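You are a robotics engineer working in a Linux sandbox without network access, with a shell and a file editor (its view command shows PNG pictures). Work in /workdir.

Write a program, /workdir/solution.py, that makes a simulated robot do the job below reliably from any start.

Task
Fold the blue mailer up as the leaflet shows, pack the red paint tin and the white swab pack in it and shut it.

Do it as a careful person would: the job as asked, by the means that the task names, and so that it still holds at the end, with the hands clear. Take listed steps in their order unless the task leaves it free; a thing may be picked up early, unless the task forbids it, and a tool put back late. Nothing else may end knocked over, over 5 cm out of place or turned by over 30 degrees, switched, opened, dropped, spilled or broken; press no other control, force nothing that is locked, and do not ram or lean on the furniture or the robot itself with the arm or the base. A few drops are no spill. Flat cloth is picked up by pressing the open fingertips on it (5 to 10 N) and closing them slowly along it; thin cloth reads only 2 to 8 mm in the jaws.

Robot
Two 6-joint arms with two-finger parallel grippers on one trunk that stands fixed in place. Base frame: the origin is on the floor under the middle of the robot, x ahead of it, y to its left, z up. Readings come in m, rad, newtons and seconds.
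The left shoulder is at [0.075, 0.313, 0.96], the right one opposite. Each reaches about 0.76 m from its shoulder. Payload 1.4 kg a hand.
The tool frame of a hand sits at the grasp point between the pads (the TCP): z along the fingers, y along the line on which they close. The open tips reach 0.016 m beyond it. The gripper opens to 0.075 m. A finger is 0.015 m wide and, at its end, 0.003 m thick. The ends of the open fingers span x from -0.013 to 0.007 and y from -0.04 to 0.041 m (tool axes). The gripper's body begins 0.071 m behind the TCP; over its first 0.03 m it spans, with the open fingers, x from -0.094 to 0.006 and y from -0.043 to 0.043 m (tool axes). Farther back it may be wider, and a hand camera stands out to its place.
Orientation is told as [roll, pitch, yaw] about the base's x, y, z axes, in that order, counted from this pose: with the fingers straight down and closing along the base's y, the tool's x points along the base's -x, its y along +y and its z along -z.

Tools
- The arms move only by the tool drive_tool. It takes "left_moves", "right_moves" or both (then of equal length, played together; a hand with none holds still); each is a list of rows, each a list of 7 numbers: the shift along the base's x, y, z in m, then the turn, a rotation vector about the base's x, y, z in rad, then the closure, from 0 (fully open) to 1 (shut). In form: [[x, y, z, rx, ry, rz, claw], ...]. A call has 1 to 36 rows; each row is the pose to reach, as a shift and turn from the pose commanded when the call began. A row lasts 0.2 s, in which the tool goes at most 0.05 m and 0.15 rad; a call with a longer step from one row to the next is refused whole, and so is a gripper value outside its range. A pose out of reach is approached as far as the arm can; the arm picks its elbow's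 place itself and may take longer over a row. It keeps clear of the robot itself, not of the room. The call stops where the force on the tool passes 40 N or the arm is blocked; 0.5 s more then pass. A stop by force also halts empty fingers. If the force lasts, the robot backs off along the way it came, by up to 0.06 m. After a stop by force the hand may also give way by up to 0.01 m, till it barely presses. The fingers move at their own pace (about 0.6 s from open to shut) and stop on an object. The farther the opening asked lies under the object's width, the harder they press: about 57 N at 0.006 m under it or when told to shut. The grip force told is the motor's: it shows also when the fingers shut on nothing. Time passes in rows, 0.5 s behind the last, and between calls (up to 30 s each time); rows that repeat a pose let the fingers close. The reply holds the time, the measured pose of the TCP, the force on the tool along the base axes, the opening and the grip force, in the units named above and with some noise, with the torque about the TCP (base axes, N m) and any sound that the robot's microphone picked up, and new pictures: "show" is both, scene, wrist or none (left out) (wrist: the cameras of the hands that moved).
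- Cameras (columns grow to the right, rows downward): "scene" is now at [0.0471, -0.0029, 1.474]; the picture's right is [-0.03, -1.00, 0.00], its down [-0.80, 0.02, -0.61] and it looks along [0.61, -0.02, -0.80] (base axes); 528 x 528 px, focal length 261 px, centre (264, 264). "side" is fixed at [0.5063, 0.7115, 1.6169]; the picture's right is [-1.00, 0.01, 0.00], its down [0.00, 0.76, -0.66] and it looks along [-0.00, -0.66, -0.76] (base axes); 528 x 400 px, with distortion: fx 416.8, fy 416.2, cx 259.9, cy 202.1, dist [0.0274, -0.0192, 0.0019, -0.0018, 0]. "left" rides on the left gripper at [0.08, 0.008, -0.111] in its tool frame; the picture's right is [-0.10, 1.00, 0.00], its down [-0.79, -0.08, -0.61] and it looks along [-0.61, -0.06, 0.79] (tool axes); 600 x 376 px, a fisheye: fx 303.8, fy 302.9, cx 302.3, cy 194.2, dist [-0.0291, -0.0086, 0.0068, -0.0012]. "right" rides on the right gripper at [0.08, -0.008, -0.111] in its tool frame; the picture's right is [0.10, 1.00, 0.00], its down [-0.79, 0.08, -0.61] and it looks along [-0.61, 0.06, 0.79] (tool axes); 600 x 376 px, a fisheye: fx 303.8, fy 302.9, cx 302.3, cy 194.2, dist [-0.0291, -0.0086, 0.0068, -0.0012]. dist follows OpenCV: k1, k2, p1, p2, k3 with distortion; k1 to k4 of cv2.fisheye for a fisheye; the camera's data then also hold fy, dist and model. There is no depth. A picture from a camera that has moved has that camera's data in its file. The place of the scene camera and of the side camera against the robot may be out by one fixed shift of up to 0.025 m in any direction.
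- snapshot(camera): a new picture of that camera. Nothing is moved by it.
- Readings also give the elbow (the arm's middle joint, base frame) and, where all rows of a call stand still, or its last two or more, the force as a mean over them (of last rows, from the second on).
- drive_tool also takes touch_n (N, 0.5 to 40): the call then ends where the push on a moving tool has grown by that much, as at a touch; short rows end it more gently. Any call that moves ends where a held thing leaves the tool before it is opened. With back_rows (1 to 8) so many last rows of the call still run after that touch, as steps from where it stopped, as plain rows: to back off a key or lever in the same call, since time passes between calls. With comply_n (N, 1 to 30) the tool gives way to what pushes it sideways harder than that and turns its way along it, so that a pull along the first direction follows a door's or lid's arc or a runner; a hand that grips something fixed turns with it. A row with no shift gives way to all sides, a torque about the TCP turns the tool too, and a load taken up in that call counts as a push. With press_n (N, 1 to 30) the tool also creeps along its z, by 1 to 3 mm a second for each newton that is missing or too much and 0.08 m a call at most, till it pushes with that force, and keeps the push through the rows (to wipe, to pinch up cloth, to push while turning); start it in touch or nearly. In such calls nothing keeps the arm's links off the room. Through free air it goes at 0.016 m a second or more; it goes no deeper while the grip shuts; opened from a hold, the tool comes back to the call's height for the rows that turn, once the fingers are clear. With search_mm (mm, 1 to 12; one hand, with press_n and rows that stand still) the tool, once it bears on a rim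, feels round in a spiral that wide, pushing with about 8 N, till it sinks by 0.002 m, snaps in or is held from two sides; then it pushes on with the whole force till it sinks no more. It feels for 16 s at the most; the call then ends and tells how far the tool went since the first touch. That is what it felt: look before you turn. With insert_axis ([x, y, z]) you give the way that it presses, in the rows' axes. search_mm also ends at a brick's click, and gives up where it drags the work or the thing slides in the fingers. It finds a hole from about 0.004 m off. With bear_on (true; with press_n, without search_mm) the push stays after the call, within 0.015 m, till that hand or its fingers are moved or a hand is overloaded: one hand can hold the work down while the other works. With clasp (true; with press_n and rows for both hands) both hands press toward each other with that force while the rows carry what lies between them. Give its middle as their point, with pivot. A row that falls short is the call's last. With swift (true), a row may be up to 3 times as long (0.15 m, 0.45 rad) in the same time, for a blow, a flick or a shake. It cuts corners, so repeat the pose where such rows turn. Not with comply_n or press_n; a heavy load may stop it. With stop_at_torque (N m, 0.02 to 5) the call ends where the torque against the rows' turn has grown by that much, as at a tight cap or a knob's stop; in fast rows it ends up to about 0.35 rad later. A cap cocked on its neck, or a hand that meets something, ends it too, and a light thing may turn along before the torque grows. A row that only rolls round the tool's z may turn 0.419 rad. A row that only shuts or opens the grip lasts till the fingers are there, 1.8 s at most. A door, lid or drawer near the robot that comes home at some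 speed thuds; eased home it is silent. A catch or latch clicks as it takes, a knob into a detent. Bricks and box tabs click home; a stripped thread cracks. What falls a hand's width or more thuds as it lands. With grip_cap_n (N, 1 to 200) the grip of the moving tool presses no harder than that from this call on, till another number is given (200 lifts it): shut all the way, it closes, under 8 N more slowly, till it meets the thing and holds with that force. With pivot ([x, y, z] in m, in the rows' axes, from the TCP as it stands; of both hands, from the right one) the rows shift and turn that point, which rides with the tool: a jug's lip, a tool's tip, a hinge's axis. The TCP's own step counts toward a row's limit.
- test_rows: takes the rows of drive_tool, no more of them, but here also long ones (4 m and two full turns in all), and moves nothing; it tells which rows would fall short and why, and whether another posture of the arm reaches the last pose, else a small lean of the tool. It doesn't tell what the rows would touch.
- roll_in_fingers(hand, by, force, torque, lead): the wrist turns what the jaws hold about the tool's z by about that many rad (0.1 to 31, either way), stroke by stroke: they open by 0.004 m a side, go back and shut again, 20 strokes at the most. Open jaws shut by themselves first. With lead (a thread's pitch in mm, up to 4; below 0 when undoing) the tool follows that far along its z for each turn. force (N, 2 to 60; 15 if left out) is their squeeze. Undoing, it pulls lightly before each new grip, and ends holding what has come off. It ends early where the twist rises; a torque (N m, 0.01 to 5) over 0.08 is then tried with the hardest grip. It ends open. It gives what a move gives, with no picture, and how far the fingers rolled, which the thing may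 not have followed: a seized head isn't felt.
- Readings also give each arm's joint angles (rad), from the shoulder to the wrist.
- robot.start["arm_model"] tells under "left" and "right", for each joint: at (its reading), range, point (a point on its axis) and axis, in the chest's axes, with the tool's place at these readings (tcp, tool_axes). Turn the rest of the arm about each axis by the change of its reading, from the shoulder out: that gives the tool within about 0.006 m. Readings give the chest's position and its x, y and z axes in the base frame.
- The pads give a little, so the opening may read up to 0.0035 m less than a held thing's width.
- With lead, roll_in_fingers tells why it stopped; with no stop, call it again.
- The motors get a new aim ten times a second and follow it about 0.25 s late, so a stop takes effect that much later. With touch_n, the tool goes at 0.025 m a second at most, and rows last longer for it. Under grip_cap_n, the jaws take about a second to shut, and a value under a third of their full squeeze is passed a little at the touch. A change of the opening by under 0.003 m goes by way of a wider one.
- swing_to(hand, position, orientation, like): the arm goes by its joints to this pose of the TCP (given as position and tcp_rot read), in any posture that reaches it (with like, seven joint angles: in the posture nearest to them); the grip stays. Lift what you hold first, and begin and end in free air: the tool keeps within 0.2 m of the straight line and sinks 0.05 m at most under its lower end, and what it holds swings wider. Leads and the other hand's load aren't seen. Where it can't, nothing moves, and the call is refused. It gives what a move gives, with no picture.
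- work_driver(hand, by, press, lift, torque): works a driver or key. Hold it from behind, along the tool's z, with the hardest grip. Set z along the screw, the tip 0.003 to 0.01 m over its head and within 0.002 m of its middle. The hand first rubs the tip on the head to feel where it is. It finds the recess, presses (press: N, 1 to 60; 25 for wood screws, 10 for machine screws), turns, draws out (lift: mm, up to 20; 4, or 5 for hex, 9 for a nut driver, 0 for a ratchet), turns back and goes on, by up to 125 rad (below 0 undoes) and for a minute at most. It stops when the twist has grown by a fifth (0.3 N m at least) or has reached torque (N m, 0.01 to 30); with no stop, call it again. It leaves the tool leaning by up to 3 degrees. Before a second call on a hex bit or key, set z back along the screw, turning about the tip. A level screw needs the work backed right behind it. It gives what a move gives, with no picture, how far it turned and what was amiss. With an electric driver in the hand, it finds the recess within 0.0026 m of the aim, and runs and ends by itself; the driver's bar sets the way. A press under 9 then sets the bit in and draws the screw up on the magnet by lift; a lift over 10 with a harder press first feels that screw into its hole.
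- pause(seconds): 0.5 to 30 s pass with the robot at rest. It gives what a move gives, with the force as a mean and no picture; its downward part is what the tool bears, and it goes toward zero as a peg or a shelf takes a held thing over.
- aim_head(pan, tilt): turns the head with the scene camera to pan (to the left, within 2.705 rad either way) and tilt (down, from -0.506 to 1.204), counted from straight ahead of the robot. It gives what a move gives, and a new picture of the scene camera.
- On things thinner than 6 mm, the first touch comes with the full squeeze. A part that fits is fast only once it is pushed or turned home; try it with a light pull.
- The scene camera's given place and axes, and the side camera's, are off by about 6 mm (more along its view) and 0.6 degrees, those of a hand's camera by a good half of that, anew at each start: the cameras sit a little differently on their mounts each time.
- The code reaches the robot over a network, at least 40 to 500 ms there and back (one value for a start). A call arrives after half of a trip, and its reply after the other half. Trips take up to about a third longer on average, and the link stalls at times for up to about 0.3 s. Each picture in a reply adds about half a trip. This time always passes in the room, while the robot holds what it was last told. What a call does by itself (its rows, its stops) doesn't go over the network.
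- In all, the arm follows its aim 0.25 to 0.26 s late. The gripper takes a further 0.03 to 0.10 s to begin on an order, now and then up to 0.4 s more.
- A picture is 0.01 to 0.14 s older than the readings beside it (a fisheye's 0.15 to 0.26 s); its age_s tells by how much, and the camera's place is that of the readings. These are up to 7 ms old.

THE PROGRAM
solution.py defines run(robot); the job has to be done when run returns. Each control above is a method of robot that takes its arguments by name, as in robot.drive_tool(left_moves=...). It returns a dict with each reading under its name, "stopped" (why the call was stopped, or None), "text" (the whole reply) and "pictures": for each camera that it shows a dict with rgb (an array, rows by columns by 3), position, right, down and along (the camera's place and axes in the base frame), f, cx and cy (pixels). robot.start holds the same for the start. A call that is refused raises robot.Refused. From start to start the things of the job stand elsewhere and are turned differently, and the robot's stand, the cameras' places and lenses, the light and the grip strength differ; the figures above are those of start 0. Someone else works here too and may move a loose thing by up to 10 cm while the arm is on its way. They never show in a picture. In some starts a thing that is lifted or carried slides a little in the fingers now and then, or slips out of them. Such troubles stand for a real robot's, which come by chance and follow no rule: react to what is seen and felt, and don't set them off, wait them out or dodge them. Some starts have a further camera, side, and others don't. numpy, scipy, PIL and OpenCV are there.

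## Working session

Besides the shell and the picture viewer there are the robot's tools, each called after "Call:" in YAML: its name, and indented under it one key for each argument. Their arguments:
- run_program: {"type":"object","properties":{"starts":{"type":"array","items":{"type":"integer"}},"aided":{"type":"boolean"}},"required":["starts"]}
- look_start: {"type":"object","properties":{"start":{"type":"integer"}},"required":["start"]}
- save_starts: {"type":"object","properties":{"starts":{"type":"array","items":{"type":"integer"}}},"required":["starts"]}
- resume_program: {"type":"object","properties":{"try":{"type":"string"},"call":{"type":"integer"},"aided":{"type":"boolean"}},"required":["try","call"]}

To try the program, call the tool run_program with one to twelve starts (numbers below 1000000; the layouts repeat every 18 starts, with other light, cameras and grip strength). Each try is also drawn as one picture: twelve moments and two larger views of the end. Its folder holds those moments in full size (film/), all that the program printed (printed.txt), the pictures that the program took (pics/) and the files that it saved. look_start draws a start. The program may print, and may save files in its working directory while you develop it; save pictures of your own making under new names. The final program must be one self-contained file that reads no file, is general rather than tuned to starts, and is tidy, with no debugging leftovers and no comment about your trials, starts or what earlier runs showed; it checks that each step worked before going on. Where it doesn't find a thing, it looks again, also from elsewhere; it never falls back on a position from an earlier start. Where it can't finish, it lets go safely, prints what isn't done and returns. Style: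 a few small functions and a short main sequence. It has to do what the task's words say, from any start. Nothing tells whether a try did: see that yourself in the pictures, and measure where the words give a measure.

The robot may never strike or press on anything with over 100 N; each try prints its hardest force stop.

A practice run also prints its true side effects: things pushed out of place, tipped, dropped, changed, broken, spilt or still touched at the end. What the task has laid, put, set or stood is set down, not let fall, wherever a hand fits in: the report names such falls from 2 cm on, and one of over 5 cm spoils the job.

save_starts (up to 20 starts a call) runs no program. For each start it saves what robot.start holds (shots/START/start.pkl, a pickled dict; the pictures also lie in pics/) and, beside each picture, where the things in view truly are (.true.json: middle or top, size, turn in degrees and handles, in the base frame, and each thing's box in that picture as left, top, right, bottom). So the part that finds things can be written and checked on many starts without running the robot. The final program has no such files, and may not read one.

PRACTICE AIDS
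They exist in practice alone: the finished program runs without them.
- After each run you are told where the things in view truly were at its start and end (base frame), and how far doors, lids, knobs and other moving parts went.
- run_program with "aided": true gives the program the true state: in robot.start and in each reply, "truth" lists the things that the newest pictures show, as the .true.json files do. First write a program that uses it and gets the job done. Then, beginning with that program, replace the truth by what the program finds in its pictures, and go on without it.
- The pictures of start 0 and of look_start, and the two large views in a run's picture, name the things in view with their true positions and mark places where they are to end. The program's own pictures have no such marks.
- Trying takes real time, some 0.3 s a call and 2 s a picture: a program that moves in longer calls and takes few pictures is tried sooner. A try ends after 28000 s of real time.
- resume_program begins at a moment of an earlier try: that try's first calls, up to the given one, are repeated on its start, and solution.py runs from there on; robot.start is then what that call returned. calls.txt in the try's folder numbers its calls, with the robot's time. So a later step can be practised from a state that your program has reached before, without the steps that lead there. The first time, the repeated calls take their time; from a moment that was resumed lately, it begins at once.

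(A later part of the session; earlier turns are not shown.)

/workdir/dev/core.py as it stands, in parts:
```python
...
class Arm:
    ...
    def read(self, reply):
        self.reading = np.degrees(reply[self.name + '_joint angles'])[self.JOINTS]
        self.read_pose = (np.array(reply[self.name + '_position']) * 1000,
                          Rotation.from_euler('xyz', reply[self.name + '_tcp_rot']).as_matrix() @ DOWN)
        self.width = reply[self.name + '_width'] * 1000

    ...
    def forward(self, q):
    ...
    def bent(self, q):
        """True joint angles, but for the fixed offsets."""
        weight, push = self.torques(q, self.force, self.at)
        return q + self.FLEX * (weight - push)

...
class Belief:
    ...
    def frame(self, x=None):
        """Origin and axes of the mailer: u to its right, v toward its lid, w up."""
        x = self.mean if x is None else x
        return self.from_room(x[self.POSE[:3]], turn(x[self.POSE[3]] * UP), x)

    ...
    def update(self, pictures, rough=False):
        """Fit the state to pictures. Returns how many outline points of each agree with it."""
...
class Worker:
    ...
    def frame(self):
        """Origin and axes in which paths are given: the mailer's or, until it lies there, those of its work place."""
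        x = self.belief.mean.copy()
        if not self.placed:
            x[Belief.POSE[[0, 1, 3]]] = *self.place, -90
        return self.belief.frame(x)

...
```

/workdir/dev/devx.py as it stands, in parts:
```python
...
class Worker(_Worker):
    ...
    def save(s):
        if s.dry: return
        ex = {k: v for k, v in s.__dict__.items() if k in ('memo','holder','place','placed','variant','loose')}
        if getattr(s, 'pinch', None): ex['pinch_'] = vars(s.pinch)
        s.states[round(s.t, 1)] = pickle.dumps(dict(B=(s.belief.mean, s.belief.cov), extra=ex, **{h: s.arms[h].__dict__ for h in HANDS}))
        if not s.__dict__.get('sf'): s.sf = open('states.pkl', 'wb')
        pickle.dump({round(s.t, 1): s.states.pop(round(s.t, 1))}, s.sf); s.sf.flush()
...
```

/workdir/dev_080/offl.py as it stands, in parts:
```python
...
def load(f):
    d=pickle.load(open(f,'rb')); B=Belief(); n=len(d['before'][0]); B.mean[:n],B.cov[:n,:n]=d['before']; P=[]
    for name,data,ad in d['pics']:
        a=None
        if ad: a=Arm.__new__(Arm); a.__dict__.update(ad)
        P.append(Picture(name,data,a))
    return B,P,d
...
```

```bash
cd /workdir; for s in 3 18 27 23 32 29; do echo "=== $s"; grep -v '^t=\|^TOP' runs/081_start$s/out.txt | sed -n '/== roll_side right/,/== pack_items/p' | cut -c1-130 | head -50; done; echo; for s in 3 17 6; do echo "== $s"; sed -n '/== roll_side right/,/== pack_items/p' runs/081_start$s/out.txt | grep '^t=' | cut -c1-110| sed -n '7,22p'; done
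```

```text
=== 3
== roll_side right False
LOOK 369 rs [136,262]0.96 [378.  -8. -95.] T 382 -6 -96.0 lt=80/89 li=99/90 rfe=76/89
SNAP 392 371 9 -87.0 ri=5 ro=83 rt=6 rw=11
SNAP 399 371 9 -87.0 rbe=95 ri=16 rt=87
SNAP 406 373 9 -86.0 back=87 rbe=89 ri=68 ro=89 rt=92
   >>  ['heard: click, click']
SNAP 416 374 10 -85.0 front=90 ri=92 rt=88
SNAP 418 374 10 -85.0 ri=90
LOOK 424 rs [102,207]0.94 [369.   8. -85.] T 374 10 -85.0 front=88/86 lt=80/88 li=99/92 rt=80/89 ri=99/90
== pack_items
=== 18
== roll_side right False
LOOK 320 rs [129,255]0.96 [387. -10. -94.] T 388 -12 -94.0 lt=80/90 li=99/90 rfe=83/89
SNAP 342 377 3 -88.0 ri=5 ro=83 rt=6 rw=9
SNAP 348 378 3 -88.0 rbe=93 ri=17 rt=86
SNAP 354 380 4 -87.0 back=87 rbe=89 ri=63 ro=89 rt=97
   >>  ['heard: click, click']
SNAP 363 383 4 -87.0 front=90 ri=91 rt=90
SNAP 365 383 4 -87.0 
LOOK 371 rs [91,225]0.96 [381.   6. -87.] T 383 4 -87.0 lt=80/89 li=99/90 rt=80/90 ri=99/89
== pack_items
=== 27
== roll_side right False
LOOK 496 rs [132,239]0.96 [376.  -9. -96.] T 388 -15 -96.0 lt=80/89 li=99/90 rfe=81/92
SNAP 522 374 -3 -88.0 ri=3 ro=83 rt=3 rw=72
SNAP 531 376 -2 -87.0 ri=10 ro=87 rt=86 rw=127
SNAP 539 379 0 -85.0 rbe=90 rfe=89 ri=69 rt=91
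SNAP 550 382 0 -84.0 front=90 ri=105 ro=90 rt=75 rw=121
   >>  ['heard: click, click']
SNAP 553 382 0 -84.0 ri=90 rt=90 rw=125
LOOK 559 rs [116,198]0.91 [117,202]0.91 [369.   5. -84.] T 382 0 -84.0 front=88/86 lt=80/89 li=99/91 rw=12/89 rt=80/90 ri=99/90
== pack_items
=== 23
== roll_side right False
LOOK 365 rs [126,243]0.94 [ 367. -123.  -96.] T 364 -122 -95.0 lt=80/89 li=99/90
SNAP 389 358 -112 -88.0 ri=5 ro=84 rt=6 rw=7
SNAP 395 359 -112 -88.0 ri=11 rt=85
SNAP 403 361 -111 -87.0 ri=63 ro=89 rt=97
   >>  ['heard: click, click']
SNAP 413 364 -110 -86.0 front=91 ri=90 rt=90
SNAP 416 364 -110 -86.0 
LOOK 422 rs [88,217]0.94 [ 366. -112.  -87.] T 363 -110 -86.0 front=88/89 lt=80/89 li=99/91 rt=80/90 ri=99/90
== pack_items
=== 32
== roll_side right False
LOOK 339 rs [143,267]0.94 [421. -57. -95.] T 425 -54 -95.0 lt=80/89 li=99/90
SNAP 362 411 -40 -87.0 front=84 ri=5 ro=84 rt=6 rw=9
SNAP 367 412 -40 -87.0 ri=11 rt=87
SNAP 373 413 -40 -86.0 ri=70 ro=89 rt=91
SNAP 382 416 -39 -85.0 front=89 ri=104 rt=76
   >>  ['heard: click, click']
SNAP 384 416 -39 -85.0 ri=89 rt=90
LOOK 390 rs [127,224]0.93 [410. -42. -85.] T 415 -39 -85.0 front=89/86 lt=80/88 li=99/91 rt=80/90 ri=99/90
== pack_items
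=== 29
== roll_side right False
LOOK 300 rs [132,258]0.96 [369. -33. -94.] T 369 -31 -95.0 lt=80/89 li=99/90
SNAP 322 361 -17 -87.0 rfe=88 ri=5 ro=82 rt=6 rw=9
SNAP 328 361 -17 -87.0 ri=22 rt=85
SNAP 334 363 -16 -86.0 rbe=91 rfe=91 ri=75 ro=90 rt=88
   >>  ['heard: click, click']
SNAP 342 369 -17 -86.0 front=88 ri=100 rt=80
SNAP 344 369 -17 -86.0 ri=89 rt=90
LOOK 350 rs [92,211]0.94 [368. -19. -86.] T 368 -17 -86.0 lt=80/89 li=99/90 rt=80/90 ri=99/90
== pack_items

== 3
t=382.8/1171 R 257,-53,47 e 0,-1,-1 F 4,1,-1 w0.0
t=385.3/1180 R 212,-42,8 e 0,0,0 F -2,-1,3 w0.0 L e -3,-3,-3
t=388.4/1191 R 208,-32,32 e -2,-2,5 F 0,3,0 w0.0 L e -2,3,0
t=392.1/1206 R 104,-15,115 e -4,-5,0 F -1,1,2 w65.9 L e 0,2,0
t=394.3/1216 R 77,-9,114 e -7,-9,0 F -4,3,0 w65.7 L e 0,-1,0
t=395.9/1221 R 58,-9,99 e -9,-9,0 F -3,3,-2 w65.9 L e 1,0,0
t=397.4/1227 R 59,-7,75 e -7,-7,-3 F -1,2,-3 w66.1 L e 0,0,0
t=398.8/1232 R 62,-6,68 e -6,-6,2 F -1,4,-6 w66.1 L e 0,1,0
t=400.1/1239 R 63,-7,67 e -4,-7,1 F 0,4,-8 w66.4 L e -1,0,-1
t=401.9/1246 R 64,-8,45 e 2,-3,-1 F 1,-1,-2 w44.1 L e -1,0,0
t=406.0/1263 R 84,-29,69 e -1,-3,1 F -1,2,-8 w28.1 L e 0,1,0
t=408.9/1277 R 94,-28,71 e -1,-2,-1 F 3,0,1 w8.4 L e -1,0,-1
t=410.1/1281 R 93,-28,72 e 0,-2,0 F 1,0,0 w12.6 L e -1,0,-1
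t=411.4/1285 R 93,-28,72 e -1,-2,0 F 2,-1,0 w9.0 L e -1,0,-1
t=415.7/1303 R 93,-30,66 e -1,-4,-3 F 1,5,-30 w9.2 L e -1,0,-1
t=418.0/1313 R 92,-30,66 e -3,-4,-4 F 0,4,-29 w15.1 L e 0,0,-1
== 17
t=496.7/1381 R 255,-52,48 e -2,0,0 F 3,1,-1 w0.0
t=499.5/1391 L e -3,-3,-2 R 212,-44,8 e 0,-2,0 F -3,-1,1 w0.0
t=502.8/1402 L e -2,6,0 R 208,-30,32 e -2,0,4 F -1,2,-1 w0.0
t=506.7/1416 L e -1,2,0 R 108,-15,113 e 1,-5,-2 F -3,-1,3 w65.5
t=509.4/1427 L e 0,1,0 R 85,-9,111 e 1,-9,-3 F -6,4,-2 w65.3
t=511.1/1433 L e 0,1,0 R 71,-4,102 e 1,-4,-3 F -5,2,-2 w65.5
t=512.6/1439 L e 0,0,0 R 60,-6,87 e -5,-6,-2 F -2,2,-3 w65.8
t=514.3/1447 L e 0,1,0 R 61,-6,72 e -6,-6,-1 F -2,5,-5 w65.8
t=515.7/1451 L e 0,0,0 R 63,-1,69 e -5,-1,3 F -1,5,-7 w65.8
t=517.6/1458 L e 0,0,0 R 64,1,69 e -4,1,3 F -1,4,-7 w65.8
t=519.5/1466 L e 0,0,0 R 65,-4,44 e 3,1,-1 F 0,4,-2 w44.2
t=523.3/1481 L e 1,1,0 R 86,-30,69 e 0,-4,1 F -2,6,-12 w28.6
t=526.9/1496 L e 0,0,0 R 95,-30,72 e 1,-4,0 F 2,0,-1 w8.3
t=528.2/1500 L e 0,-1,-1 R 94,-29,72 e 1,-3,0 F 0,0,1 w12.2
t=529.8/1505 L e 0,0,0 R 95,-30,72 e 1,-4,0 F 0,1,0 w8.8
t=534.2/1519 L e 0,1,0 R 94,-32,67 e 0,-6,-2 F 0,8,-35 w8.8
== 6
t=503.7/1381 R 258,-51,48 e 1,2,0 F 3,2,-1 w0.0
t=506.2/1388 L e -5,-4,-3 R 211,-42,8 e -1,0,0 F -1,-2,2 w0.0
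t=509.3/1397 L e -6,5,0 R 207,-32,33 e -3,-1,6 F 1,2,-1 w0.0
t=513.2/1411 L e -2,3,0 R 105,-13,114 e -2,-3,-1 F -1,1,3 w65.5
t=515.6/1421 L e -1,0,0 R 76,-7,115 e -9,-6,1 F -4,3,0 w65.4
t=517.2/1426 L e 0,0,0 R 58,-7,99 e -9,-6,0 F -3,3,-2 w65.7
t=518.8/1431 L e 0,1,0 R 57,-5,79 e -10,-5,1 F -1,3,-3 w65.7
t=520.1/1435 L e -1,1,0 R 62,-6,67 e -6,-6,1 F -1,2,-5 w65.8
t=521.5/1440 L e 0,0,0 R 64,-7,65 e -4,-7,-1 F 0,3,-5 w65.8
t=523.3/1446 L e -1,2,-1 R 70,-1,48 e 8,4,2 F -3,4,-3 w44.8
t=526.9/1462 L e -2,11,0 R 88,-37,69 e 3,-11,1 F -2,7,-16 w32.6
t=530.3/1476 L e 0,13,0 R 93,-36,70 e -1,-10,-2 F 6,3,-3 w32.2
t=532.2/1485 L e 1,14,0 R 92,-36,69 e 3,-10,0 F -5,8,-11 w32.2
t=534.6/1493 L e 0,14,0 R 93,-36,69 e -1,-9,-2 F 5,2,-2 w32.2
t=536.5/1501 L e 0,15,0 R 91,-35,69 e 3,-9,0 F -4,7,-11 w32.1
t=538.9/1509 L e -1,14,0 R 92,-34,70 e -2,-8,-2 F 5,1,-1 w32.1
```

```bash
cd /workdir; for s in 17 27 6 2 3; do echo "== $s"; sed -n '/== roll_side right/,/== pack_items/p' runs/081_start$s/out.txt | grep  '^t=' | cut -c1-110| sed -n '5,7p'; grep -v '^t=\|^TOP' runs/081_start$s/out.txt | sed -n '1,/== roll_side right/p' | grep -o '^[A-Z]* [0-9]*\|rw=[0-9/]*' | tr '\n' ' ' | grep -o '[A-Z]* [0-9]* rw=[0-9/]*' | tr '\n' ';'; echo; done; grep -n 'snapshot' runs/081_start6/calls.txt | awk '$2>485' | tr '\n' ' '; ls runs/081_start6/pics | grep png | tail -14 | tr '\n' ' '
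```

```text
== 17
t=485.4/1349 L -61,-62,44 e 0,0,0 F 0,-1,-12 w2.6
t=493.3/1372 R 152,-10,139 e -1,0,2 F 1,-2,0 w0.0
t=496.7/1381 R 255,-52,48 e -2,0,0 F 3,1,-1 w0.0
SNAP 103 rw=2;SNAP 133 rw=71;SNAP 159 rw=43;SNAP 174 rw=48;LOOK 210 rw=53/48;SNAP 220 rw=30;SNAP 235 rw=50;SNAP 254 rw=47;
== 27
t=501.0/1382 L -60,-64,42 e 1,1,0 F 1,-1,-12 w2.4
t=508.8/1402 R 154,-10,139 e -1,0,2 F 2,-3,1 w0.0
t=512.2/1410 R 257,-52,47 e 0,0,-1 F 2,1,0 w0.0
SNAP 119 rw=4;LOOK 122 rw=0/4;SNAP 149 rw=73;SNAP 174 rw=41;SNAP 190 rw=44;LOOK 225 rw=49/44;SNAP 236 rw=27;SNAP 250 rw=48;SNAP 270 rw=44;
== 6
t=492.4/1347 L -66,-61,43 e -1,2,0 F -1,-1,-10 w2.5
t=500.5/1373 R 143,-10,140 e -1,2,3 F 3,-4,0 w0.0
t=503.7/1381 R 258,-51,48 e 1,2,0 F 3,2,-1 w0.0
SNAP 229 rw=137;LOOK 231 rw=71/71;SNAP 251 rw=41;SNAP 266 rw=57;
== 2
t=392.6/1175 L -64,-64,41 e -2,3,-1 F 0,0,-8 w2.4
t=399.7/1203 R 164,-9,136 e 1,-1,0 F 2,-4,1 w0.0
t=402.8/1213 R 258,-53,46 e 1,-1,-2 F 2,1,-1 w0.0
SNAP 94 rw=53;LOOK 96 rw=45/48;SNAP 114 rw=27;SNAP 129 rw=25;SNAP 177 rw=38;
== 3
t=372.7/1138 L -60,-62,42 e 0,0,-1 F 1,0,-10 w2.3
t=379.6/1159 R 174,-1,137 e 0,0,1 F 1,-2,0 w0.0
t=382.8/1171 R 257,-53,47 e 0,-1,-1 F 4,1,-1 w0.0
SNAP 114 rw=12;SNAP 146 rw=25;
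223:223 489.0 s snapshot 224:224 489.4 s snapshot 231:231 513.5 s snapshot 236:236 520.4 s snapshot 240:240 527.2 s snapshot 242:242 530.5 s snapshot 245:245 534.8 s snapshot 248:248 539.3 s snapshot 251:251 543.6 s snapshot 237_scene.png 242_scene.png 244_scene.png 246_left.png 247_scene.png 252_right.png 253_scene.png 260_scene.png 265_scene.png 269_scene.png 271_scene.png 274_scene.png 277_scene.png 280_scene.png 
```

```bash
cd /workdir; python3 - <<'E'
from PIL import Image, ImageDraw
import glob,os
def im(run,n):
    f=f'runs/081_start{run}/pics/{n}.png'; m=Image.open(f).convert('RGB')
    if 'scene' in n: m=m.crop((184,170,364,310)).resize((400,311),Image.LANCZOS)
    else: m=m.rotate(180).crop((60,0,540,376)).resize((400,311))
    ImageDraw.Draw(m).text((3,3),f'{run} {n}',fill=(255,0,0)); return m
print(sorted(os.path.basename(f) for f in glob.glob('runs/081_start17/pics/2[2-9]*png')))
L=[im(6,n) for n in ('252_right','260_scene','265_scene','269_scene')]
W=Image.new('RGB',(1600,311))
for i,m in enumerate(L): W.paste(m,(400*(i%4),311*(i//4)))
W.save('pics/a.png')
E
```

```text
['224_scene.png', '230_scene.png', '234_scene.png', '239_scene.png', '241_scene.png', '243_right.png', '244_scene.png', '249_left.png', '250_right.png', '251_scene.png', '253_scene.png', '256_left.png', '264_left.png', '265_scene.png', '267_scene.png', '269_scene.png', '272_right.png', '280_right.png', '281_scene.png', '283_left.png', '284_right.png', '285_scene.png', '288_right.png', '289_scene.png', '293_right.png', '295_right.png', '297_right.png', '299_right.png']
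```

View /workdir/pics/a.png

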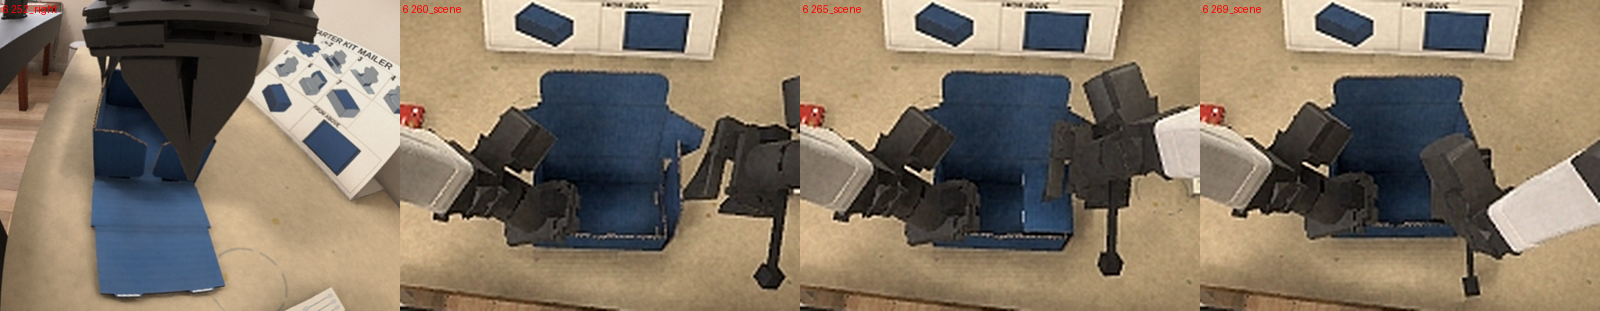

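```bash
cd /workdir; for s in 18 3 23; do echo "== $s"; sed -n '/== fold_tuck_flap/,$p' runs/081_start$s/out.txt | cut -c1-120 | sed 's/^t=\([0-9.]*\)\/[0-9]*/\1/' | sed -n '5,27p'; done; for s in 27 17; do echo "== $s"; sed -n '/== fold_tuck_flap/,$p' runs/081_start$s/out.txt | grep -v '^t=' | cut -c1-100; done
```

```text
== 18
SNAP 506 391 -10 -94.0 back=84 lid=-18 tuck=103
508.1 L -53,68,183 e 2,1,2 F -1,-5,0 w1.9 R e 1,7,0
509.6 R 61,-60,41 e 1,5,0 F 0,-4,3 w2.2
510.6 R 61,-61,41 e 1,5,-1 F 1,-2,1 w30.3
514.0 R 206,-1,108 e 1,-1,-2 F 1,1,-3 w0.0
517.9 L -58,-23,141 e -3,-2,-8 F -1,0,-4 w2.2
SNAP 518 386 -6 -91.0 lid=58 tuck=13
520.9 L -56,25,175 e -1,-2,-2 F 0,0,0 w1.9
525.6 L -206,0,108 e -1,0,-2 F -1,4,1 w0.0 MISS 3
LOOK 526 ls [69,310]0.91 [73,313]0.91 [390.  -6. -91.] T 393 -8 -92.0 lid=22/28 tuck=54/45 lt=80/87 li=99/92 rt=80/89 ri
== shut
533.1 L -2,68,50 e -2,1,1 F 1,3,0 w0.0 MISS 2
536.8 R -1,-15,189 e -1,0,5 F 1,-2,-2 w58.1
541.1 L -1,68,52 e -1,1,3 F 2,2,0 w0.0 R 4,-5,138 e 4,-14,-3 F 0,4,-4 w30.7
SNAP 541 390 -8 -91.0 lid=52 tuck=93
543.1 L 0,68,51 e 0,1,1 F 0,-5,-1 w0.0 R 4,-18,120 e 4,-16,-12 F 3,1,-3 w31.1
SNAP 543 390 -8 -91.0 lid=64
544.9 L -1,69,50 e -1,3,1 F 0,-1,0 w0.0 R 4,-26,117 e 4,-11,-1 F -1,3,-1 w31.1
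   >> stopped in row 4 (right hand): the held thing left the tool; the commanded pose is now the measured one []
546.3 L 1,71,51 e 1,4,1 F 0,-6,1 w0.0 R 5,-27,110 e 5,-12,-8 F -1,6,-6 w30.7
SNAP 546 394 -8 -92.0 lid=73 tuck=79
548.5 L 0,81,49 e 0,14,-1 F 0,-2,2 w0.0 R -1,-27,107 e -1,-3,6 F -1,6,-7 w30.7
SNAP 548 406 -4 -95.0 lid=78 tuck=71
== 3
SNAP 570 388 -5 -93.0 back=84 lid=-17 tuck=103
572.6 R e 0,4,-1 L -55,63,184 e 0,1,3 F -1,-5,-1 w2.1
574.2 R 62,-62,40 e 0,2,-2 F -1,0,3 w2.3
575.4 R 62,-62,41 e 0,2,-1 F 0,-1,1 w30.4
579.0 R 206,-2,109 e 1,-2,-1 F 1,1,-1 w0.0
583.0 L -56,-22,148 e 0,-1,0 F -1,-1,0 w2.1 MISS 1
SNAP 583 382 -2 -91.0 lid=52 tuck=18
586.3 L -56,27,179 e -1,0,2 F 0,0,0 w2.1
591.1 L -205,-2,108 e 0,-2,-2 F 0,2,1 w0.0 MISS 3
LOOK 591 ls [78,324]0.90 [78,327]0.90 [380.  -4. -91.] T 384 -3 -91.0 lid=20/24 tuck=54/50 lt=80/86 li=99/93 rt=80/88 ri
== shut
599.5 L 0,67,45 e 0,0,-4 F -1,-8,2 w0.0
603.2 R 2,-9,188 e 1,1,1 F 3,-5,-2 w58.0
607.0 R 5,3,145 e 5,-10,1 F 2,1,-5 w31.5 L 0,65,46 e 0,-1,-3 F 1,-2,1 w0.0
SNAP 607 381 -3 -91.0 back=86 lid=42 tuck=99
608.7 R 5,-2,140 e 5,-12,-2 F 2,1,-7 w31.5 L 0,66,46 e 0,-1,-3 F 0,-4,1 w0.0
SNAP 609 381 -3 -91.0 lid=46
611.2 R 6,-17,124 e 6,-14,-8 F 2,2,-5 w31.5 L 0,66,46 e 0,-1,-3 F 0,-4,1 w0.0
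SNAP 611 381 -3 -91.0 lid=60 tuck=95
613.8 R 6,-26,106 e 6,-11,-12 F 0,3,-4 w31.5 L 0,66,46 e 0,-1,-3 F 0,-5,1 w0.0
SNAP 614 381 -3 -91.0 lid=72
616.5 R 7,-32,92 e 7,-8,-10 F 0,1,0 w31.1 L 0,69,45 e 0,3,-4 F 0,1,1 w0.0
   >> stopped in row 6 (right hand): the held thing left the tool; the commanded pose is now the measured one []
== 23
SNAP 584 382 -72 -93.0 back=84 lid=-19 tuck=103
587.6 R e 1,6,0 L -55,68,184 e 0,2,3 F -1,-3,0 w2.1
589.3 R 63,-59,41 e 1,5,0 F 0,-1,2 w2.5
590.7 R 63,-60,41 e 1,4,-1 F 0,-1,2 w30.6
594.4 R 206,-1,108 e 1,-1,-2 F 0,-1,-2 w0.0
598.5 L -57,-22,146 e -2,-1,-3 F -1,-1,-4 w2.1
SNAP 598 377 -69 -92.0 lid=54 tuck=17
602.1 L -56,25,176 e -1,-2,-1 F 1,0,0 w2.1
607.1 L -205,-1,108 e 0,-1,-2 F 1,0,0 w0.0 MISS 2
LOOK 607 ls [81,290]0.90 [81,289]0.90 [383. -74. -92.] T 382 -72 -92.0 lid=24/27 tuck=51/47 lt=80/88 li=99/92 rt=80/89 r
== shut
615.9 L -3,65,45 e -3,-2,-4 F -2,-10,2 w0.0 MISS 1
619.9 R 0,-14,186 e 0,0,0 F 1,-1,-3 w57.8
624.0 R 5,-5,139 e 5,-14,-3 F 0,1,-3 w31.2 L -2,65,48 e -2,-2,-1 F 1,2,0 w0.0
SNAP 624 378 -71 -91.0 lid=47 tuck=95
627.0 R 6,-17,123 e 6,-15,-10 F 2,1,-4 w31.5 L -1,64,49 e -1,-2,0 F 0,-4,0 w0.0
SNAP 627 378 -71 -91.0 lid=60
629.9 R 6,-27,107 e 6,-12,-11 F -1,3,-4 w31.2 L -1,64,49 e -1,-3,-1 F -1,-4,1 w0.0
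SNAP 630 378 -71 -91.0 lid=71
632.8 R 8,-32,90 e 8,-8,-11 F 0,0,0 w31.0 L -1,69,48 e -1,2,-1 F 0,1,0 w0.0
   >> stopped in row 5 (right hand): the held thing left the tool; the commanded pose is now the measured one []
634.0 L 0,69,50 e 0,2,0 F -3,-11,1 w0.0 R 8,-30,92 e 8,-6,-9 F 0,4,-3 w31.0
SNAP 634 382 -71 -92.0 lid=81 tuck=92
== 27
== fold_tuck_flap
SNAP 730 404 -14 -95.0 back=84 lid=-18 tuck=104
SNAP 745 398 -11 -92.0 lid=51 tuck=20
LOOK 754 ls [93,343]0.93 [386.  -5. -91.] T 400 -13 -93.0 lid=19/24 tuck=54/52 lt=80/87 li=99/92 rt=
== shut
SNAP 770 396 -13 -91.0 back=86 lid=45 tuck=94
SNAP 773 397 -13 -91.0 lid=50
SNAP 777 397 -13 -91.0 lid=64 tuck=92
SNAP 780 398 -13 -91.0 
SNAP 784 399 -12 -91.0 lid=81 tuck=94
SNAP 789 396 -11 -91.0 tuck=92
SNAP 793 394 -11 -91.0 lid=96 tuck=83
LOOK 805 lrs [88,170,312]0.95 [381.  -5. -90.] T 394 -11 -91.0 front=88/84 lid=88/96 lt=80/87 li=99/
SNAP 805 None 
== 17
== fold_tuck_flap
SNAP 717 388 -11 -94.0 back=84 lid=-20 tuck=104
SNAP 732 381 -8 -92.0 lid=47 tuck=24
LOOK 741 ls [84,306]0.92 [83,301]0.92 [376.  -3. -91.] T 382 -9 -92.0 lid=19/21 tuck=53/54 lt=80/86 
== shut
SNAP 758 377 -9 -92.0 back=86 lid=39 tuck=99
SNAP 761 377 -9 -92.0 lid=46
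SNAP 765 377 -9 -92.0 lid=59
SNAP 768 378 -9 -92.0 lid=71
   >> stopped in row 6 (right hand): the held thing left the tool; the commanded pose is now the mea
SNAP 773 382 -9 -92.0 lid=81 tuck=96
SNAP 778 377 -7 -92.0 tuck=92
SNAP 782 376 -8 -94.0 lid=96 tuck=83
LOOK 795 lrs [123,148,290]0.94 [370.  -2. -92.] T 376 -8 -94.0 front=88/84 lid=89/96 lt=80/86 li=99/
SNAP 795 None 
```

```bash
cd /workdir; for s in 33 18 27 23 32 29 2 3 6 28 12 17; do echo "== $s: $(grep '^t=' runs/081_start$s/out.txt | grep -E ' w(4[0-9]|5[0-4])\.[0-9]$' | grep -v ' e .* e ' | awk '{split($1,a,"[=/]"); split($3,p,","); split($5,e,","); printf "%d:%s/%s/%s ", a[2], p[3], e[3], substr($8,2)}')"; done; sed -n '/== pack_items/,/== fold_lid/p' runs/081_start23/out.txt | cut -c1-100 | sed -n '16,34p'
```

```text
== 33: 26:4/-2/51.8 27:19/-4/51.8 29:21/-5/51.8 31:4/0/51.8 46:3/-1/48.6 47:22/0/48.6 50:23/-1/48.6 52:3/1/48.6 
== 18: 31:9/2/51.4 32:13/-11/51.4 35:20/-7/51.4 36:11/6/51.4 60:24/-3/48.5 61:12/8/48.5 394:4/-2/51.8 395:14/-10/51.8 401:84/-4/51.8 404:6/-1/51.8 421:4/-2/48.8 422:20/-4/48.8 429:86/-2/48.8 431:30/5/48.8 
== 27: 35:4/-2/51.6 36:20/-4/51.6 54:3/-2/51.6 56:21/-3/51.6 57:22/-3/51.6 59:3/-1/51.6 77:5/-2/48.7 79:24/-1/48.7 82:25/-2/48.7 84:6/2/48.7 589:5/-1/51.8 590:19/-5/51.8 597:84/-4/51.8 600:8/2/51.8 622:4/-1/48.7 623:22/-1/48.7 630:87/-1/48.7 633:60/34/49.0 
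== 23: 40:3/-2/51.7 41:12/-12/51.7 44:21/-5/51.7 46:6/2/51.7 64:4/-2/48.6 65:18/-6/48.6 68:21/-5/48.6 70:5/1/48.6 452:4/-2/51.9 453:19/-5/51.9 460:85/-2/51.9 463:6/0/51.9 484:4/-2/48.6 486:13/-11/48.6 493:88/0/48.6 496:51/25/48.6 
== 32: 32:21/-6/51.5 34:14/9/51.5 54:24/-2/48.7 56:14/9/48.7 414:5/-1/51.8 415:15/-9/51.8 421:86/-2/51.8 424:8/2/51.8 441:5/0/48.7 442:18/-6/48.7 448:86/-1/48.7 451:27/1/48.7 
== 29: 25:5/-1/51.6 26:22/-2/51.6 29:22/-3/51.6 30:5/1/51.6 45:4/-1/48.7 46:22/-1/48.7 49:25/-1/48.7 51:4/1/48.7 370:3/-3/51.8 371:18/-5/52.6 378:86/-2/51.4 380:46/39/51.6 395:4/-2/48.7 396:22/-2/48.7 402:86/-1/48.7 405:61/36/48.7 
== 2: 30:9/2/51.7 31:13/-12/51.7 34:22/-6/51.7 36:12/7/51.7 58:1/-5/49.0 59:14/-10/49.0 62:23/-3/49.0 64:4/0/49.0 492:8/2/51.7 493:21/-3/51.7 499:86/-2/51.7 502:9/2/51.7 519:5/-1/48.6 520:21/-3/48.6 526:88/0/48.6 529:72/46/49.0 
== 3: 30:4/-2/51.7 32:14/-10/51.7 33:21/-5/51.7 35:5/1/51.7 78:8/-4/50.2 79:21/-9/50.2 82:23/-3/50.2 84:13/9/50.2 450:4/-2/51.9 451:19/-5/51.9 457:83/-4/51.9 460:10/3/51.9 479:5/0/48.7 480:21/-3/48.7 487:87/0/48.7 489:28/2/48.7 
== 6: 30:4/-2/51.7 31:19/-4/51.7 33:21/-5/51.7 35:4/0/51.7 51:3/-1/48.9 53:22/-1/48.9 56:23/-1/48.9 57:1/-2/48.9 86:5/-1/45.9 89:94/-1/45.6 93:19/2/45.8 96:109/1/45.8 112:6/0/46.1 115:96/0/45.8 119:22/4/46.1 123:110/1/46.1 138:5/0/45.8 141:95/-2/45.6 146:21/3/46.3 149:112/2/46.3 164:6/1/46.1 167:95/-1/46.1 172:21/4/46.3 175:112/2/46.3 190:5/0/46.1 193:96/-1/46.1 198:21/6/46.1 201:107/0/46.1 
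== 28: 34:4/-2/51.8 36:23/-1/51.8 38:23/-3/51.8 40:3/-1/51.8 60:0/-3/48.6 62:21/-1/48.6 65:23/0/48.6 67:1/0/48.6 565:113/3/47.4 
== 12: 39:5/-1/51.9 40:23/-1/51.9 44:22/-4/51.9 46:4/1/51.9 67:3/-2/48.8 69:16/-8/48.8 71:23/-3/48.8 73:4/0/48.8 
== 17: 37:4/-2/51.7 38:16/-8/51.7 41:20/-6/51.7 43:4/0/51.7 61:4/-2/48.9 62:18/-6/48.9 66:23/-3/48.9 68:6/2/48.9 574:4/-2/52.0 575:18/-6/52.0 582:85/-3/52.0 585:6/0/52.0 607:3/-2/48.6 609:19/-5/48.6 616:88/1/48.6 618:67/42/48.6 
t=463.1/1394 L -3,0,6 e -3,-2,0 F 1,0,-1 w51.9
t=464.6/1397 L -3,-1,5 e -2,-3,-1 F 2,1,-2 w61.7
t=466.8/1400 L -3,1,106 e -3,-1,-4 F 1,1,2 w61.7
SNAP 467 372 -68 -90.0 lid=-1
t=471.2/1408 L -270,20,125 e 0,0,0 F 1,3,1 w74.9
t=473.8/1412 R 251,70,120 e 1,0,0 F -1,3,1 w75.0
t=476.0/1414 R 415,84,73 e 0,-1,0 F 0,2,0 w75.0
ITEM swab pack [415.  98.  90.] [475. 144.  90.] [22, 0, 0]
t=478.4/1419 R 475,130,74 e 0,-1,1 F 3,3,0 w75.0
ITEM swab pack [475. 144.  90.] [496. 153.  90.] [22, 0, 0]
t=481.3/1425 R 496,154,7 e 0,1,1 F 3,2,-2 w75.0
t=484.8/1429 R 495,153,4 e -1,0,-2 F 0,0,-1 w48.6
t=486.1/1432 R 494,150,13 e -2,-3,-11 F 1,1,3 w48.6
t=493.7/1445 R 2,1,88 e 2,-1,0 F -1,2,1 w48.6
t=496.4/1451 R -18,33,51 e -18,31,25 F -1,-1,-3 w48.6
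   >>  ['the right forearm leant on something, up to 7 N']
t=498.1/1454 R -7,11,31 e -7,9,5 F 0,-1,-2 w59.7
   >>  ['the right forearm leant on something, up to 7 N']
t=500.1/1458 R 1,3,108 e 1,1,-2 F 0,0,2 w59.7
```

```bash
cd /workdir; grep -v '^t=' runs/081_start33/out.txt | cut -c1-190 | sed -n '6,60p'; echo; grep -v '^t=' runs/081_start12/out.txt | grep 'rfe\|==' | cut -c1-140 | head -14
```

```text
ITEM tin [-313.  167.  135.] [-318.  166.  135.] [22, 0, 0]
ITEM swab pack [363.7 -19.3 110.8] [367.4 -14.2 111.4] [0, 0, 0]
LOOK 57 lrs [152,108,180]0.97 [289. -62. -54.] T 284 -54 -54.0 
== raise_back_wall
SPAN 0
LOOK 70 lrs [163,138,209]0.97 [279. -50. -88.] T 275 -43 -88.0 
SPAN -6
NOW 9
NOW 21
NOW 42
SNAP 81 269 -42 -88.0 rw=41
LOOK 83 rs [78,221]0.96 [273. -48. -88.] T 268 -42 -88.0 rw=14/16
SNAP 98 272 -38 -85.0 back=91 lid=6 rw=26
SNAP 115 270 -37 -86.0 back=139 lbe=-7 lt=2 rbe=-5
LOOK 129 lrs [115,125,182]0.97 [275. -45. -86.] T 270 -38 -86.0 lbe=0/1 rbe=0/-1 rw=30/26
== raise_front_wall
LOOK 142 lrs [120,121,181]0.98 [277. -44. -86.] T 274 -38 -86.0 back=28/29 base=17/17
AGAIN the front wall is not raised
LOOK 154 lrs [124,127,181]0.98 [277. -44. -86.] T 274 -38 -86.0 
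AGAIN the front wall is not raised
LOOK 167 lrs [127,131,181]0.98 [277. -44. -86.] T 274 -38 -86.0 
AGAIN the front wall is not raised
LOOK 180 lrs [129,130,180]0.98 [277. -44. -86.] T 274 -38 -86.0 back=25/25
AGAIN the front wall is not raised
TROUBLE the front wall is not raised

== raise_back_wall
== raise_front_wall
== fold_ears right
SNAP 222 374 -34 -90.0 rbe=93 rfe=166
LOOK 226 rs [175,261]0.94 [369. -35. -90.] T 374 -34 -90.0 front=89/85 rfe=83/90
== fold_ears left
LOOK 242 ls [163,272]0.95 [370. -28. -90.] T 374 -29 -90.0 rfe=83/77
LOOK 275 ls [120,281]0.94 [367. -36. -91.] T 372 -37 -90.0 front=89/83 lfe=77/87 rfe=84/77
== roll_side left True
SNAP 353 393 -46 -96.0 front=85 li=114 lt=66 rfe=75
SNAP 370 393 -46 -95.0 li=113 lt=67 rfe=73
LOOK 398 ls [71,211]0.90 [71,216]0.90 [384. -44. -95.] T 391 -45 -95.0 front=89/84 lt=80/89 li=99/90 rfe=82/72 base=0/4
== roll_side right False
LOOK 412 rs [130,259]0.95 [385. -48. -95.] T 389 -48 -96.0 lt=80/89 li=99/90 rfe=80/70 base=0/0
```

```bash
cd /workdir; sed -n '/^SNAP 506/,/^LOOK 563/p' runs/081_start2/out.txt | cut -c1-130 | tail -17; sed -n '/== fold_ears left/,/^LOOK 242/p' runs/081_start12/out.txt | cut -c1-130; sed -n '/^SNAP 422/,/^LOOK 451/p' runs/081_start28/out.txt | cut -c1-130; grep -v '^t=' runs/081_start27/out.txt | sed -n '/== pack_items/,/== fold_lid_wing l/p' | cut -c1-130; cat dev/dry.py | head -80
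```

```text
t=532.7/1594 R 2,3,110 e 2,1,0 F -2,3,1 w59.8
SNAP 533 379 103 -78.0 
t=536.1/1601 R 268,19,124 e -2,-1,-1 F 1,2,2 w75.1
LOOK 536 lrs [11,12,27]0.63 [103,132,274]0.93 [390. 102. -78.] T 379 103 -78.0 lid=-0/-5 lt=80/87 li=99/92 rw=23/62 rt=80/89
== fold_lid_wing right False
t=544.1/1620 L -51,-50,60 e 11,11,17 F 3,2,-9 w29.9
t=545.7/1623 L -50,-51,58 e 12,9,14 F 1,1,-7 w0.0
t=547.7/1628 L -59,-62,94 e 3,-1,4 F -1,0,2 w32.0
   >>  ['heard: thud']
MISHAP the front wall is not in the fingers
t=548.7/1629 L -59,-62,97 e 1,0,2 F 1,0,2 w32.0
t=551.8/1632 L -158,-65,186 e 1,-1,4 F -1,-1,1 w32.0
t=554.2/1635 L -204,-3,110 e 1,-3,0 F 1,-1,-1 w0.0
t=555.2/1636 R 377,-75,125 e -1,0,0 F 0,2,0 w75.1
t=558.3/1639 R 442,-100,220 e -1,1,0 F 2,3,2 w75.1
t=563.0/1644 R 207,-1,110 e 2,-1,0 F -2,3,1 w0.0
LOOK 563 lrs [0,0,0]0.00 [0,0,0]0.00 [445. 107. -87.] T 303 168 -32.0 base=0/90
== fold_ears left
t=234.7/484 L e -2,2,2 R 63,-62,41 e 1,-1,-2 F -1,0,-2 w30.0
t=236.7/494 R 62,-60,40 e 0,1,-3 F -1,1,-1 w2.3
t=238.3/500 L -66,-61,41 e -3,2,0 F 1,2,-1 w30.4
t=242.2/510 L -205,-2,109 e 0,-2,-1 F 0,1,-1 w0.0
LOOK 242 ls [163,272]0.95 [370. -28. -90.] T 374 -29 -90.0 rfe=83/77
SNAP 422 353 5 -86.0 rfe=89 ri=69 ro=89 rt=91
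t=425.4/1353 R 93,-29,70 e -1,-4,-2 F 4,-3,3 w8.6 L e 0,0,0
t=426.7/1358 R 92,-28,71 e -1,-2,-1 F -1,1,1 w12.5 L e 1,0,0
t=428.8/1365 R 93,-28,71 e -1,-2,-1 F 2,-1,0 w9.3 L e 1,0,0
t=433.3/1381 R 97,-28,68 e 2,-2,0 F -1,5,-36 w9.3 L e 0,0,-1
   >>  ['heard: click, click']
SNAP 433 355 6 -86.0 front=89 ri=90
t=435.6/1390 R 93,40,25 e 0,0,0 F 1,1,-1 w15.4 L e 0,0,0
   >> stopped in row 1 (right hand): the force on the tool passed its limit at 41 N (the readings are from after the stop); the co
MISHAP a hand was stopped
t=436.9/1394 R 92,39,25 e 0,-1,-1 F 1,1,-2 w15.4
t=440.3/1405 R 155,-22,92 e 3,-6,-6 F 0,0,0 w15.4
t=444.0/1413 R 210,-8,101 e 5,-9,-9 F 0,1,0 w0.0
t=445.3/1416 L -59,-62,41 e -1,-1,0 F 1,1,0 w22.4
t=448.6/1419 L -160,-62,127 e -1,-1,-2 F -1,1,1 w22.4
t=451.1/1421 L -208,-5,103 e -3,-5,-7 F 0,0,0 w0.0
LOOK 451 lrs [94,92,320]0.92 [93,92,319]0.92 [361.   6. -86.] T 354 3 -87.0 lt=80/89 li=99/90 rfe=80/90 rw=12/6 rt=0/89 ri=0/90
== pack_items
LOOK 572 lrs [91,62,286]0.95 [375.  -4. -91.] T 388 -9 -91.0 lt=80/89 li=99/91 rw=13/89 rt=80/90 ri=99/90
ITEM tin [-321.5   37.    91.7] [-321.   42.   90.] [22, 0, 0]
SNAP 605 390 -10 -91.0 lid=-2
ITEM swab pack [307.  56.  90.] [308.  64.  90.] [22, 0, 0]
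SNAP 637 400 61 -76.0 
LOOK 642 lrs [27,16,35]0.76 [100,124,283]0.90 [386.  67. -76.] T 400 61 -76.0 lt=80/88 li=99/91 rt=80/90
== fold_lid_wing right False
LOOK 653 rs [110,227]0.88 [114,223]0.87 [388.  67. -76.] T 401 62 -76.0 front=89/87 lt=80/88 li=99/91 rt=80/90 ri=99/90
SNAP 666 397 -3 -89.0 
SNAP 668 397 -3 -89.0 
SNAP 671 399 -3 -88.0 lid=2 rw=92
SNAP 674 405 2 -84.0 rw=98
LOOK 680 rs [123,232]0.95 [387.   5. -88.] T 400 -3 -89.0 lt=80/88 li=99/91 rw=90/89 rt=80/90
== fold_lid_wing left True
# kinematic dry run: python3 dev/dry.py START [x=350] [v] [c]   (x= forces canonical pose; c = clearances)
import sys,pickle,json,os,re,numpy as np,cv2
D='/tmp/dry'+sys.argv[1]; os.makedirs(D,exist_ok=True); os.chdir(D)
src=re.sub(r'\nSTATE=.*\n','\n',open('/workdir/solution.py').read())
G={'DRY':True}; G.update({a.split('=')[0]:float(a.split('=')[1]) for a in sys.argv[2:] if a[0].isupper()}); exec(src,G)
Rot,turn,DOWN=G['Rotation'],G['turn'],G['DOWN']
opt=dict((a.split('=')+[1])[:2] for a in sys.argv[2:])
def cloud(gap):
    Z=np.arange(16,-72,-4.); zs=[-80,-55,-37,-12,16]; P={}
    pts=[(x,s*(gap/2+y),z) for z in Z for x in np.linspace(6,np.interp(z,zs,[-94,-94,-55,-30,-9]),3+int((16-z)/6)) for y in (0,np.interp(z,zs,[27,27,17,8,3])) for s in (-1,1)]
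    pts=np.array(pts); P['tip']=pts[pts[:,2]>-5]; P['finger']=pts[pts[:,2]<=-5]
    box=lambda x,y,z,d=8: np.array([(a,b,c) for a in np.linspace(*x,2+int((x[1]-x[0])/d)) for b in np.linspace(*y,2+int((y[1]-y[0])/d)) for c in np.linspace(*z,2+int((z[1]-z[0])/d)) if a in x or b in y or c in z])
    P['body']=np.r_[box((-94,6),(-50,50),(-101,-71)),box((-80,-8),(-36,36),(-230,-101),12)]
    P['cam']=np.r_[box((62,100),(-26,26),(-140,-102)),box((-8,62),(-15,15),(-128,-108))]
    return P
def panel_dist(pts,angles):
    out={'table':pts[:,2].min()}
    for name,(rot,shift) in G['panel_frames'](angles).items():
        q=(pts-shift)@rot; poly=np.array(G['PANELS'][name][3],np.float32); near=q[np.abs(q[:,2])<12]
        near=near[((near[:,:2]>poly.min(0)-12)&(near[:,:2]<poly.max(0)+12)).all(1)]
        if len(near):
            d=np.array([-cv2.pointPolygonTest(poly,(float(a),float(b)),True) for a,b,_ in near]); v=np.hypot(np.maximum(d,0),near[:,2])-1.5
            ins=near[d<0,2]
            out[name]=-min(ins.max(),-ins.min())-1.5 if len(ins) and ins.max()>0>ins.min() else v.min()
    return out
class R:
    class Refused(Exception): pass
    def __init__(s,n):
        s.start=pickle.load(open(f'/workdir/shots/{n}/start.pkl','rb'))
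        s.T=json.load(open(f'/workdir/shots/{n}/pics/000_scene.true.json')); s.start['truth']=s.T; s.t=0
    def rep(s):
        r=dict(time=s.t,text='',stopped=None,truth=s.T)
        for h,a in s.w.arms.items():
            p,Q=a.forward(a.goal)[:2]
            r.update({h+'_position':p/1000,h+'_tcp_rot':Rot.from_matrix(Q@DOWN).as_euler('xyz'),h+'_width':max(a.gap,3)/1000,h+'_contact_force':[0,0,0],h+'_joint angles':np.radians(np.insert(a.goal,2,0))})
        return r
    def drive_tool(s,**k):
        s.t+=0.2*len(k.get('left_moves',k.get('right_moves')))+0.8
        return s.rep()
    def pause(s,seconds): s.t+=seconds; return s.rep()
W=G['Worker']; init=W.__init__
def i2(s,robot):
    init(s,robot); robot.w=s; m=s.tr['blue mailer']
    s.belief.mean[G['Belief'].POSE]=(float(opt['x']),float(opt.get('y',0)),740,float(opt.get('yaw',-90))) if 'x' in opt else (m['centre'][0]*1000,m['centre'][1]*1000,740,m['yaw'])
W.__init__=i2
leg=W.leg
def leg2(s,ends,speed):
    from scipy.spatial import cKDTree
    a0={**s.belief.angles(),**getattr(s,'held',{})}; a1=s.belief.angles(); s.held={}
    for h,e in ends.items():
        key=tuple(np.round(np.abs(e.place),3)); s.held.update(G['HINT'].get(('m',key),G['HINT'].get(key,{})) if h=='left' else G['HINT'].get(key,{}))
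    a1.update(s.held); st={h:s.here(h,ends[h].at if h in ends else None) for h in G['HANDS']}
    rows=leg(s,ends,speed); s.nleg=getattr(s,'nleg',0)+1; worst={}
    for h in ends:
        a=s.arms[h]; m=np.minimum(a.goal-a.range[:,0],a.range[:,1]-a.goal); m[2]=a.goal[2]-45
        if m.min()<9: worst[h[0]+' joint%d'%m.argmin()]=m.min()
    if 'c' in opt and s.placed:
        o,fr=s.belief.frame()
        for f in np.linspace(0,1,min(len(rows),6)+1)[1:]:
            ang={k:a0[k]+f*(a1[k]-a0[k]) for k in a0}; allp={}
            for h in G['HANDS']:
                a=st[h]; e=ends.get(h,a); Rm=turn(f*G['turn_of'](e.hand@a.hand.T))@a.hand; p=a.place+f*(e.place-a.place)-Rm@a.at
                g=a.gap if e.gap is None else a.gap+f*(e.gap-a.gap); parts={k:v@Rm.T+p for k,v in cloud(g).items()}; allp[h]=np.concatenate(list(parts.values()))
                for k,v in parts.items():
                    for n,d in panel_dist(v,ang).items():
                        if d<dict(tip=-3,finger=-1.5).get(k,5) and not (g<1 and n=='front' and k in ('tip','finger') and abs(p[1]+59)<45 and abs(Rm[1,1])>0.7 and abs(abs((p+Rm@G['TIP'])[0])-62)<3): key=f'{h[0]} {k}/{n}'; worst[key]=min(worst.get(key,99),d)
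                wp=allp[h]@fr.T+o; pl=wp[wp[:,2]<925]
                if len(pl) and pl[:,0].min()<175: worst[h[0]+' plate']=pl[:,0].min()-160
            d=cKDTree(allp['left']).query(allp['right'])[0].min()
            if d<45: worst['hands']=min(worst.get('hands',99),d)
    if worst: s.p('CLASH leg',s.nleg,{h[0]:np.round(e.place).tolist() for h,e in ends.items()},{k:round(v) for k,v in s.held.items()},' '.join(f'[{k} {v:.0f}]' for k,v in worst.items()))
    return rows
W.leg=leg2
import glob
G['DRY_TRUTH']=[t for f in glob.glob(f'/workdir/shots/{sys.argv[1]}/pics/*.true.json') for d in [json.load(open(f))] for t in (d['things'] if isinstance(d,dict) else d)]
r=R(int(sys.argv[1])); G['run'](r); print('time',round(r.t))
for l in open('out.txt'):
    if l.startswith('==') and 'q' not in opt or re.search(r'MISS ([5-9]|\d\d)',l) or 'CLASH' in l and 'c' in opt or 'v' in opt: print(l.strip().replace('CLASH ','').replace('.0',''))
```

```bash
cd /workdir; cat dev/offl.py; cat > /tmp/wr.py <<'E'
import pickle,numpy as np,re,glob
G={}; exec(open('/workdir/dev/core.py').read(),G)
np.set_printoptions(precision=0,suppress=True,linewidth=200)
def states(run):
    st={}; f=open(f'/workdir/runs/{run}/states.pkl','rb')
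    try:
        while 1: st.update(pickle.load(f))
    except EOFError: pass
    return st
for s,h,t,lab in ((3,'left',460.5,'leant'),(18,'left',404,'leant'),(32,'left',424,'leant'),(23,'left',463.1,''),(17,'left',585,''),(27,'left',600,''),(3,'right',489.5,'leant4'),(18,'right',431,''),(32,'right',451,''),(23,'right',493.7,'pre'),(23,'right',496.4,'leant7')):
    st=states(f'081_start{s}'); k=min(st,key=lambda x:abs(x-t)); d=pickle.loads(st[k])
    a=G['Arm'].__new__(G['Arm']); a.__dict__.update(d[h]); b=G['Belief'](); b.mean=d['B'][0]; o,f=b.frame()
    p,R,P,A=a.forward(a.bent(a.reading)+a.offset)
    print(s,h,k,lab,a.reading,*[(x-o)@f for x in P[2:]],(A[3]@f*100))
E
python3 /tmp/wr.py; grep -B1 -A1 leant runs/081_start3/out.txt runs/081_start18/out.txt -h | cut -c1-100
```

```text
# offline replay of looks: from offl import *
import pickle,glob,time,sys,numpy as np,os
exec(open('/workdir/dev/core.py').read())
np.set_printoptions(precision=1,suppress=True,linewidth=200)
def load(f):
    d=pickle.load(open(f,'rb')); B=Belief(); n=len(d['before'][0]); B.mean[:n],B.cov[:n,:n]=d['before']; P=[]
    for name,data,ad in d['pics']:
        a=None
        if ad: a=Arm.__new__(Arm); a.__dict__.update(ad)
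        P.append(Picture(name,data,a))
    return B,P,d
def short(k): return ''.join(x[0] for x in k.split()) if ' ' in k else k
def overlay(B,P,fn='/workdir/pics/a.png'):
    ims=[]
    for p in P:
        im=p.data['rgb'].copy(); px=B.pixels(p,B.mean); s=1
        if p.name=='scene': im=cv2.resize(im[130:350,124:404],(480,376),interpolation=cv2.INTER_CUBIC); px=(px-[124,130])*[480/280,376/220]
        for o in np.split(px,CUTS): cv2.polylines(im,[np.clip(o*8,-3e4,3e4).astype(np.int32)],True,(255,255,0),1,cv2.LINE_AA,3)
        ims.append(im if p.name=='scene' else im[::-1,::-1])
    im=np.concatenate(ims,1)
    if fn: cv2.imwrite(fn,im[...,::-1])
    return im
3 left 460.7 leant [ 42.  41.  98.  24.  76. -47.] [-170. -169.  418.] [-39. -16. 267.] [ -2.  28. 206.] [-14.  -1. 163.] [-76.  65.   1.]
18 left 404.8 leant [ 41.  43.  98.  25.  73. -51.] [-169. -168.  414.] [-39. -13. 263.] [ -3.  30. 201.] [-15.   1. 158.] [-76.  65.   1.]
32 left 424.5 leant [ 40.  44.  94.  25.  73. -50.] [-167. -176.  410.] [-38. -14. 266.] [ -4.  30. 203.] [-15.   0. 161.] [-78.  63.   1.]
23 left 463.1  [ 47.  49.  85.  29.  74. -38.] [-201. -163.  392.] [-44. -15. 263.] [ -1.  26. 203.] [-16.   0. 159.] [-68.  73.   2.]
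17 left 585.4  [ 42.  43.  96.  25.  74. -48.] [-172. -168.  412.] [-39. -13. 264.] [ -3.  30. 202.] [-15.   1. 159.] [-76.  65.   0.]
27 left 600.7  [ 42.  42.  98.  21.  76. -39.] [-172. -168.  415.] [-38. -14. 265.] [ -1.  29. 204.] [-13.   1. 161.] [-76.  66.   0.]
3 right 489.9 leant4 [ 41.  40.  97.  26.  73. -47.] [ 175. -172.  424.] [ 38. -13. 284.] [  0.  32. 224.] [ 12.   4. 180.] [-75. -66.  -1.]
18 right 431.7  [ 41.  39.  98.  27.  74. -47.] [ 178. -174.  425.] [ 40. -14. 287.] [  2.  29. 226.] [ 14.   1. 183.] [-75. -66.  -1.]
32 right 451.5  [ 38.  42.  93.  30.  72. -45.] [ 175. -180.  414.] [ 38. -13. 284.] [  2.  31. 222.] [ 14.   2. 179.] [-77. -64.  -1.]
23 right 493.7 pre [ 33.  27. 102.  41.  72. -60.] [ 158. -204.  455.] [ 36. -13. 346.] [  7.  33. 282.] [ 15.   1. 241.] [-84. -54.  -1.]
23 right 496.4 leant7 [ 33.  32. 105.  24.  72. -60.] [ 147. -187.  444.] [ 36. -11. 302.] [  3.  42. 246.] [  8.  15. 201.] [-84. -54.  -1.]
t=460.7/1408 L 0,0,10 e 0,-2,3 F 1,1,-5 w51.9
   >>  ['the left forearm leant on something, up to 7 N']
t=462.5/1411 L 0,1,9 e 0,0,2 F 0,-1,-2 w61.7
--
t=489.9/1461 R -5,8,28 e -5,6,2 F -1,-1,-3 w48.7
   >>  ['the right forearm leant on something, up to 4 N']
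t=491.2/1464 R -3,5,27 e -4,4,1 F 0,0,0 w59.6
--
t=404.8/1306 L -1,1,6 e -1,-1,-1 F 2,0,-3 w51.8
   >>  ['the left forearm leant on something, up to 5 N']
t=406.0/1309 L -1,1,5 e 0,0,-2 F 0,-1,-1 w61.8
```

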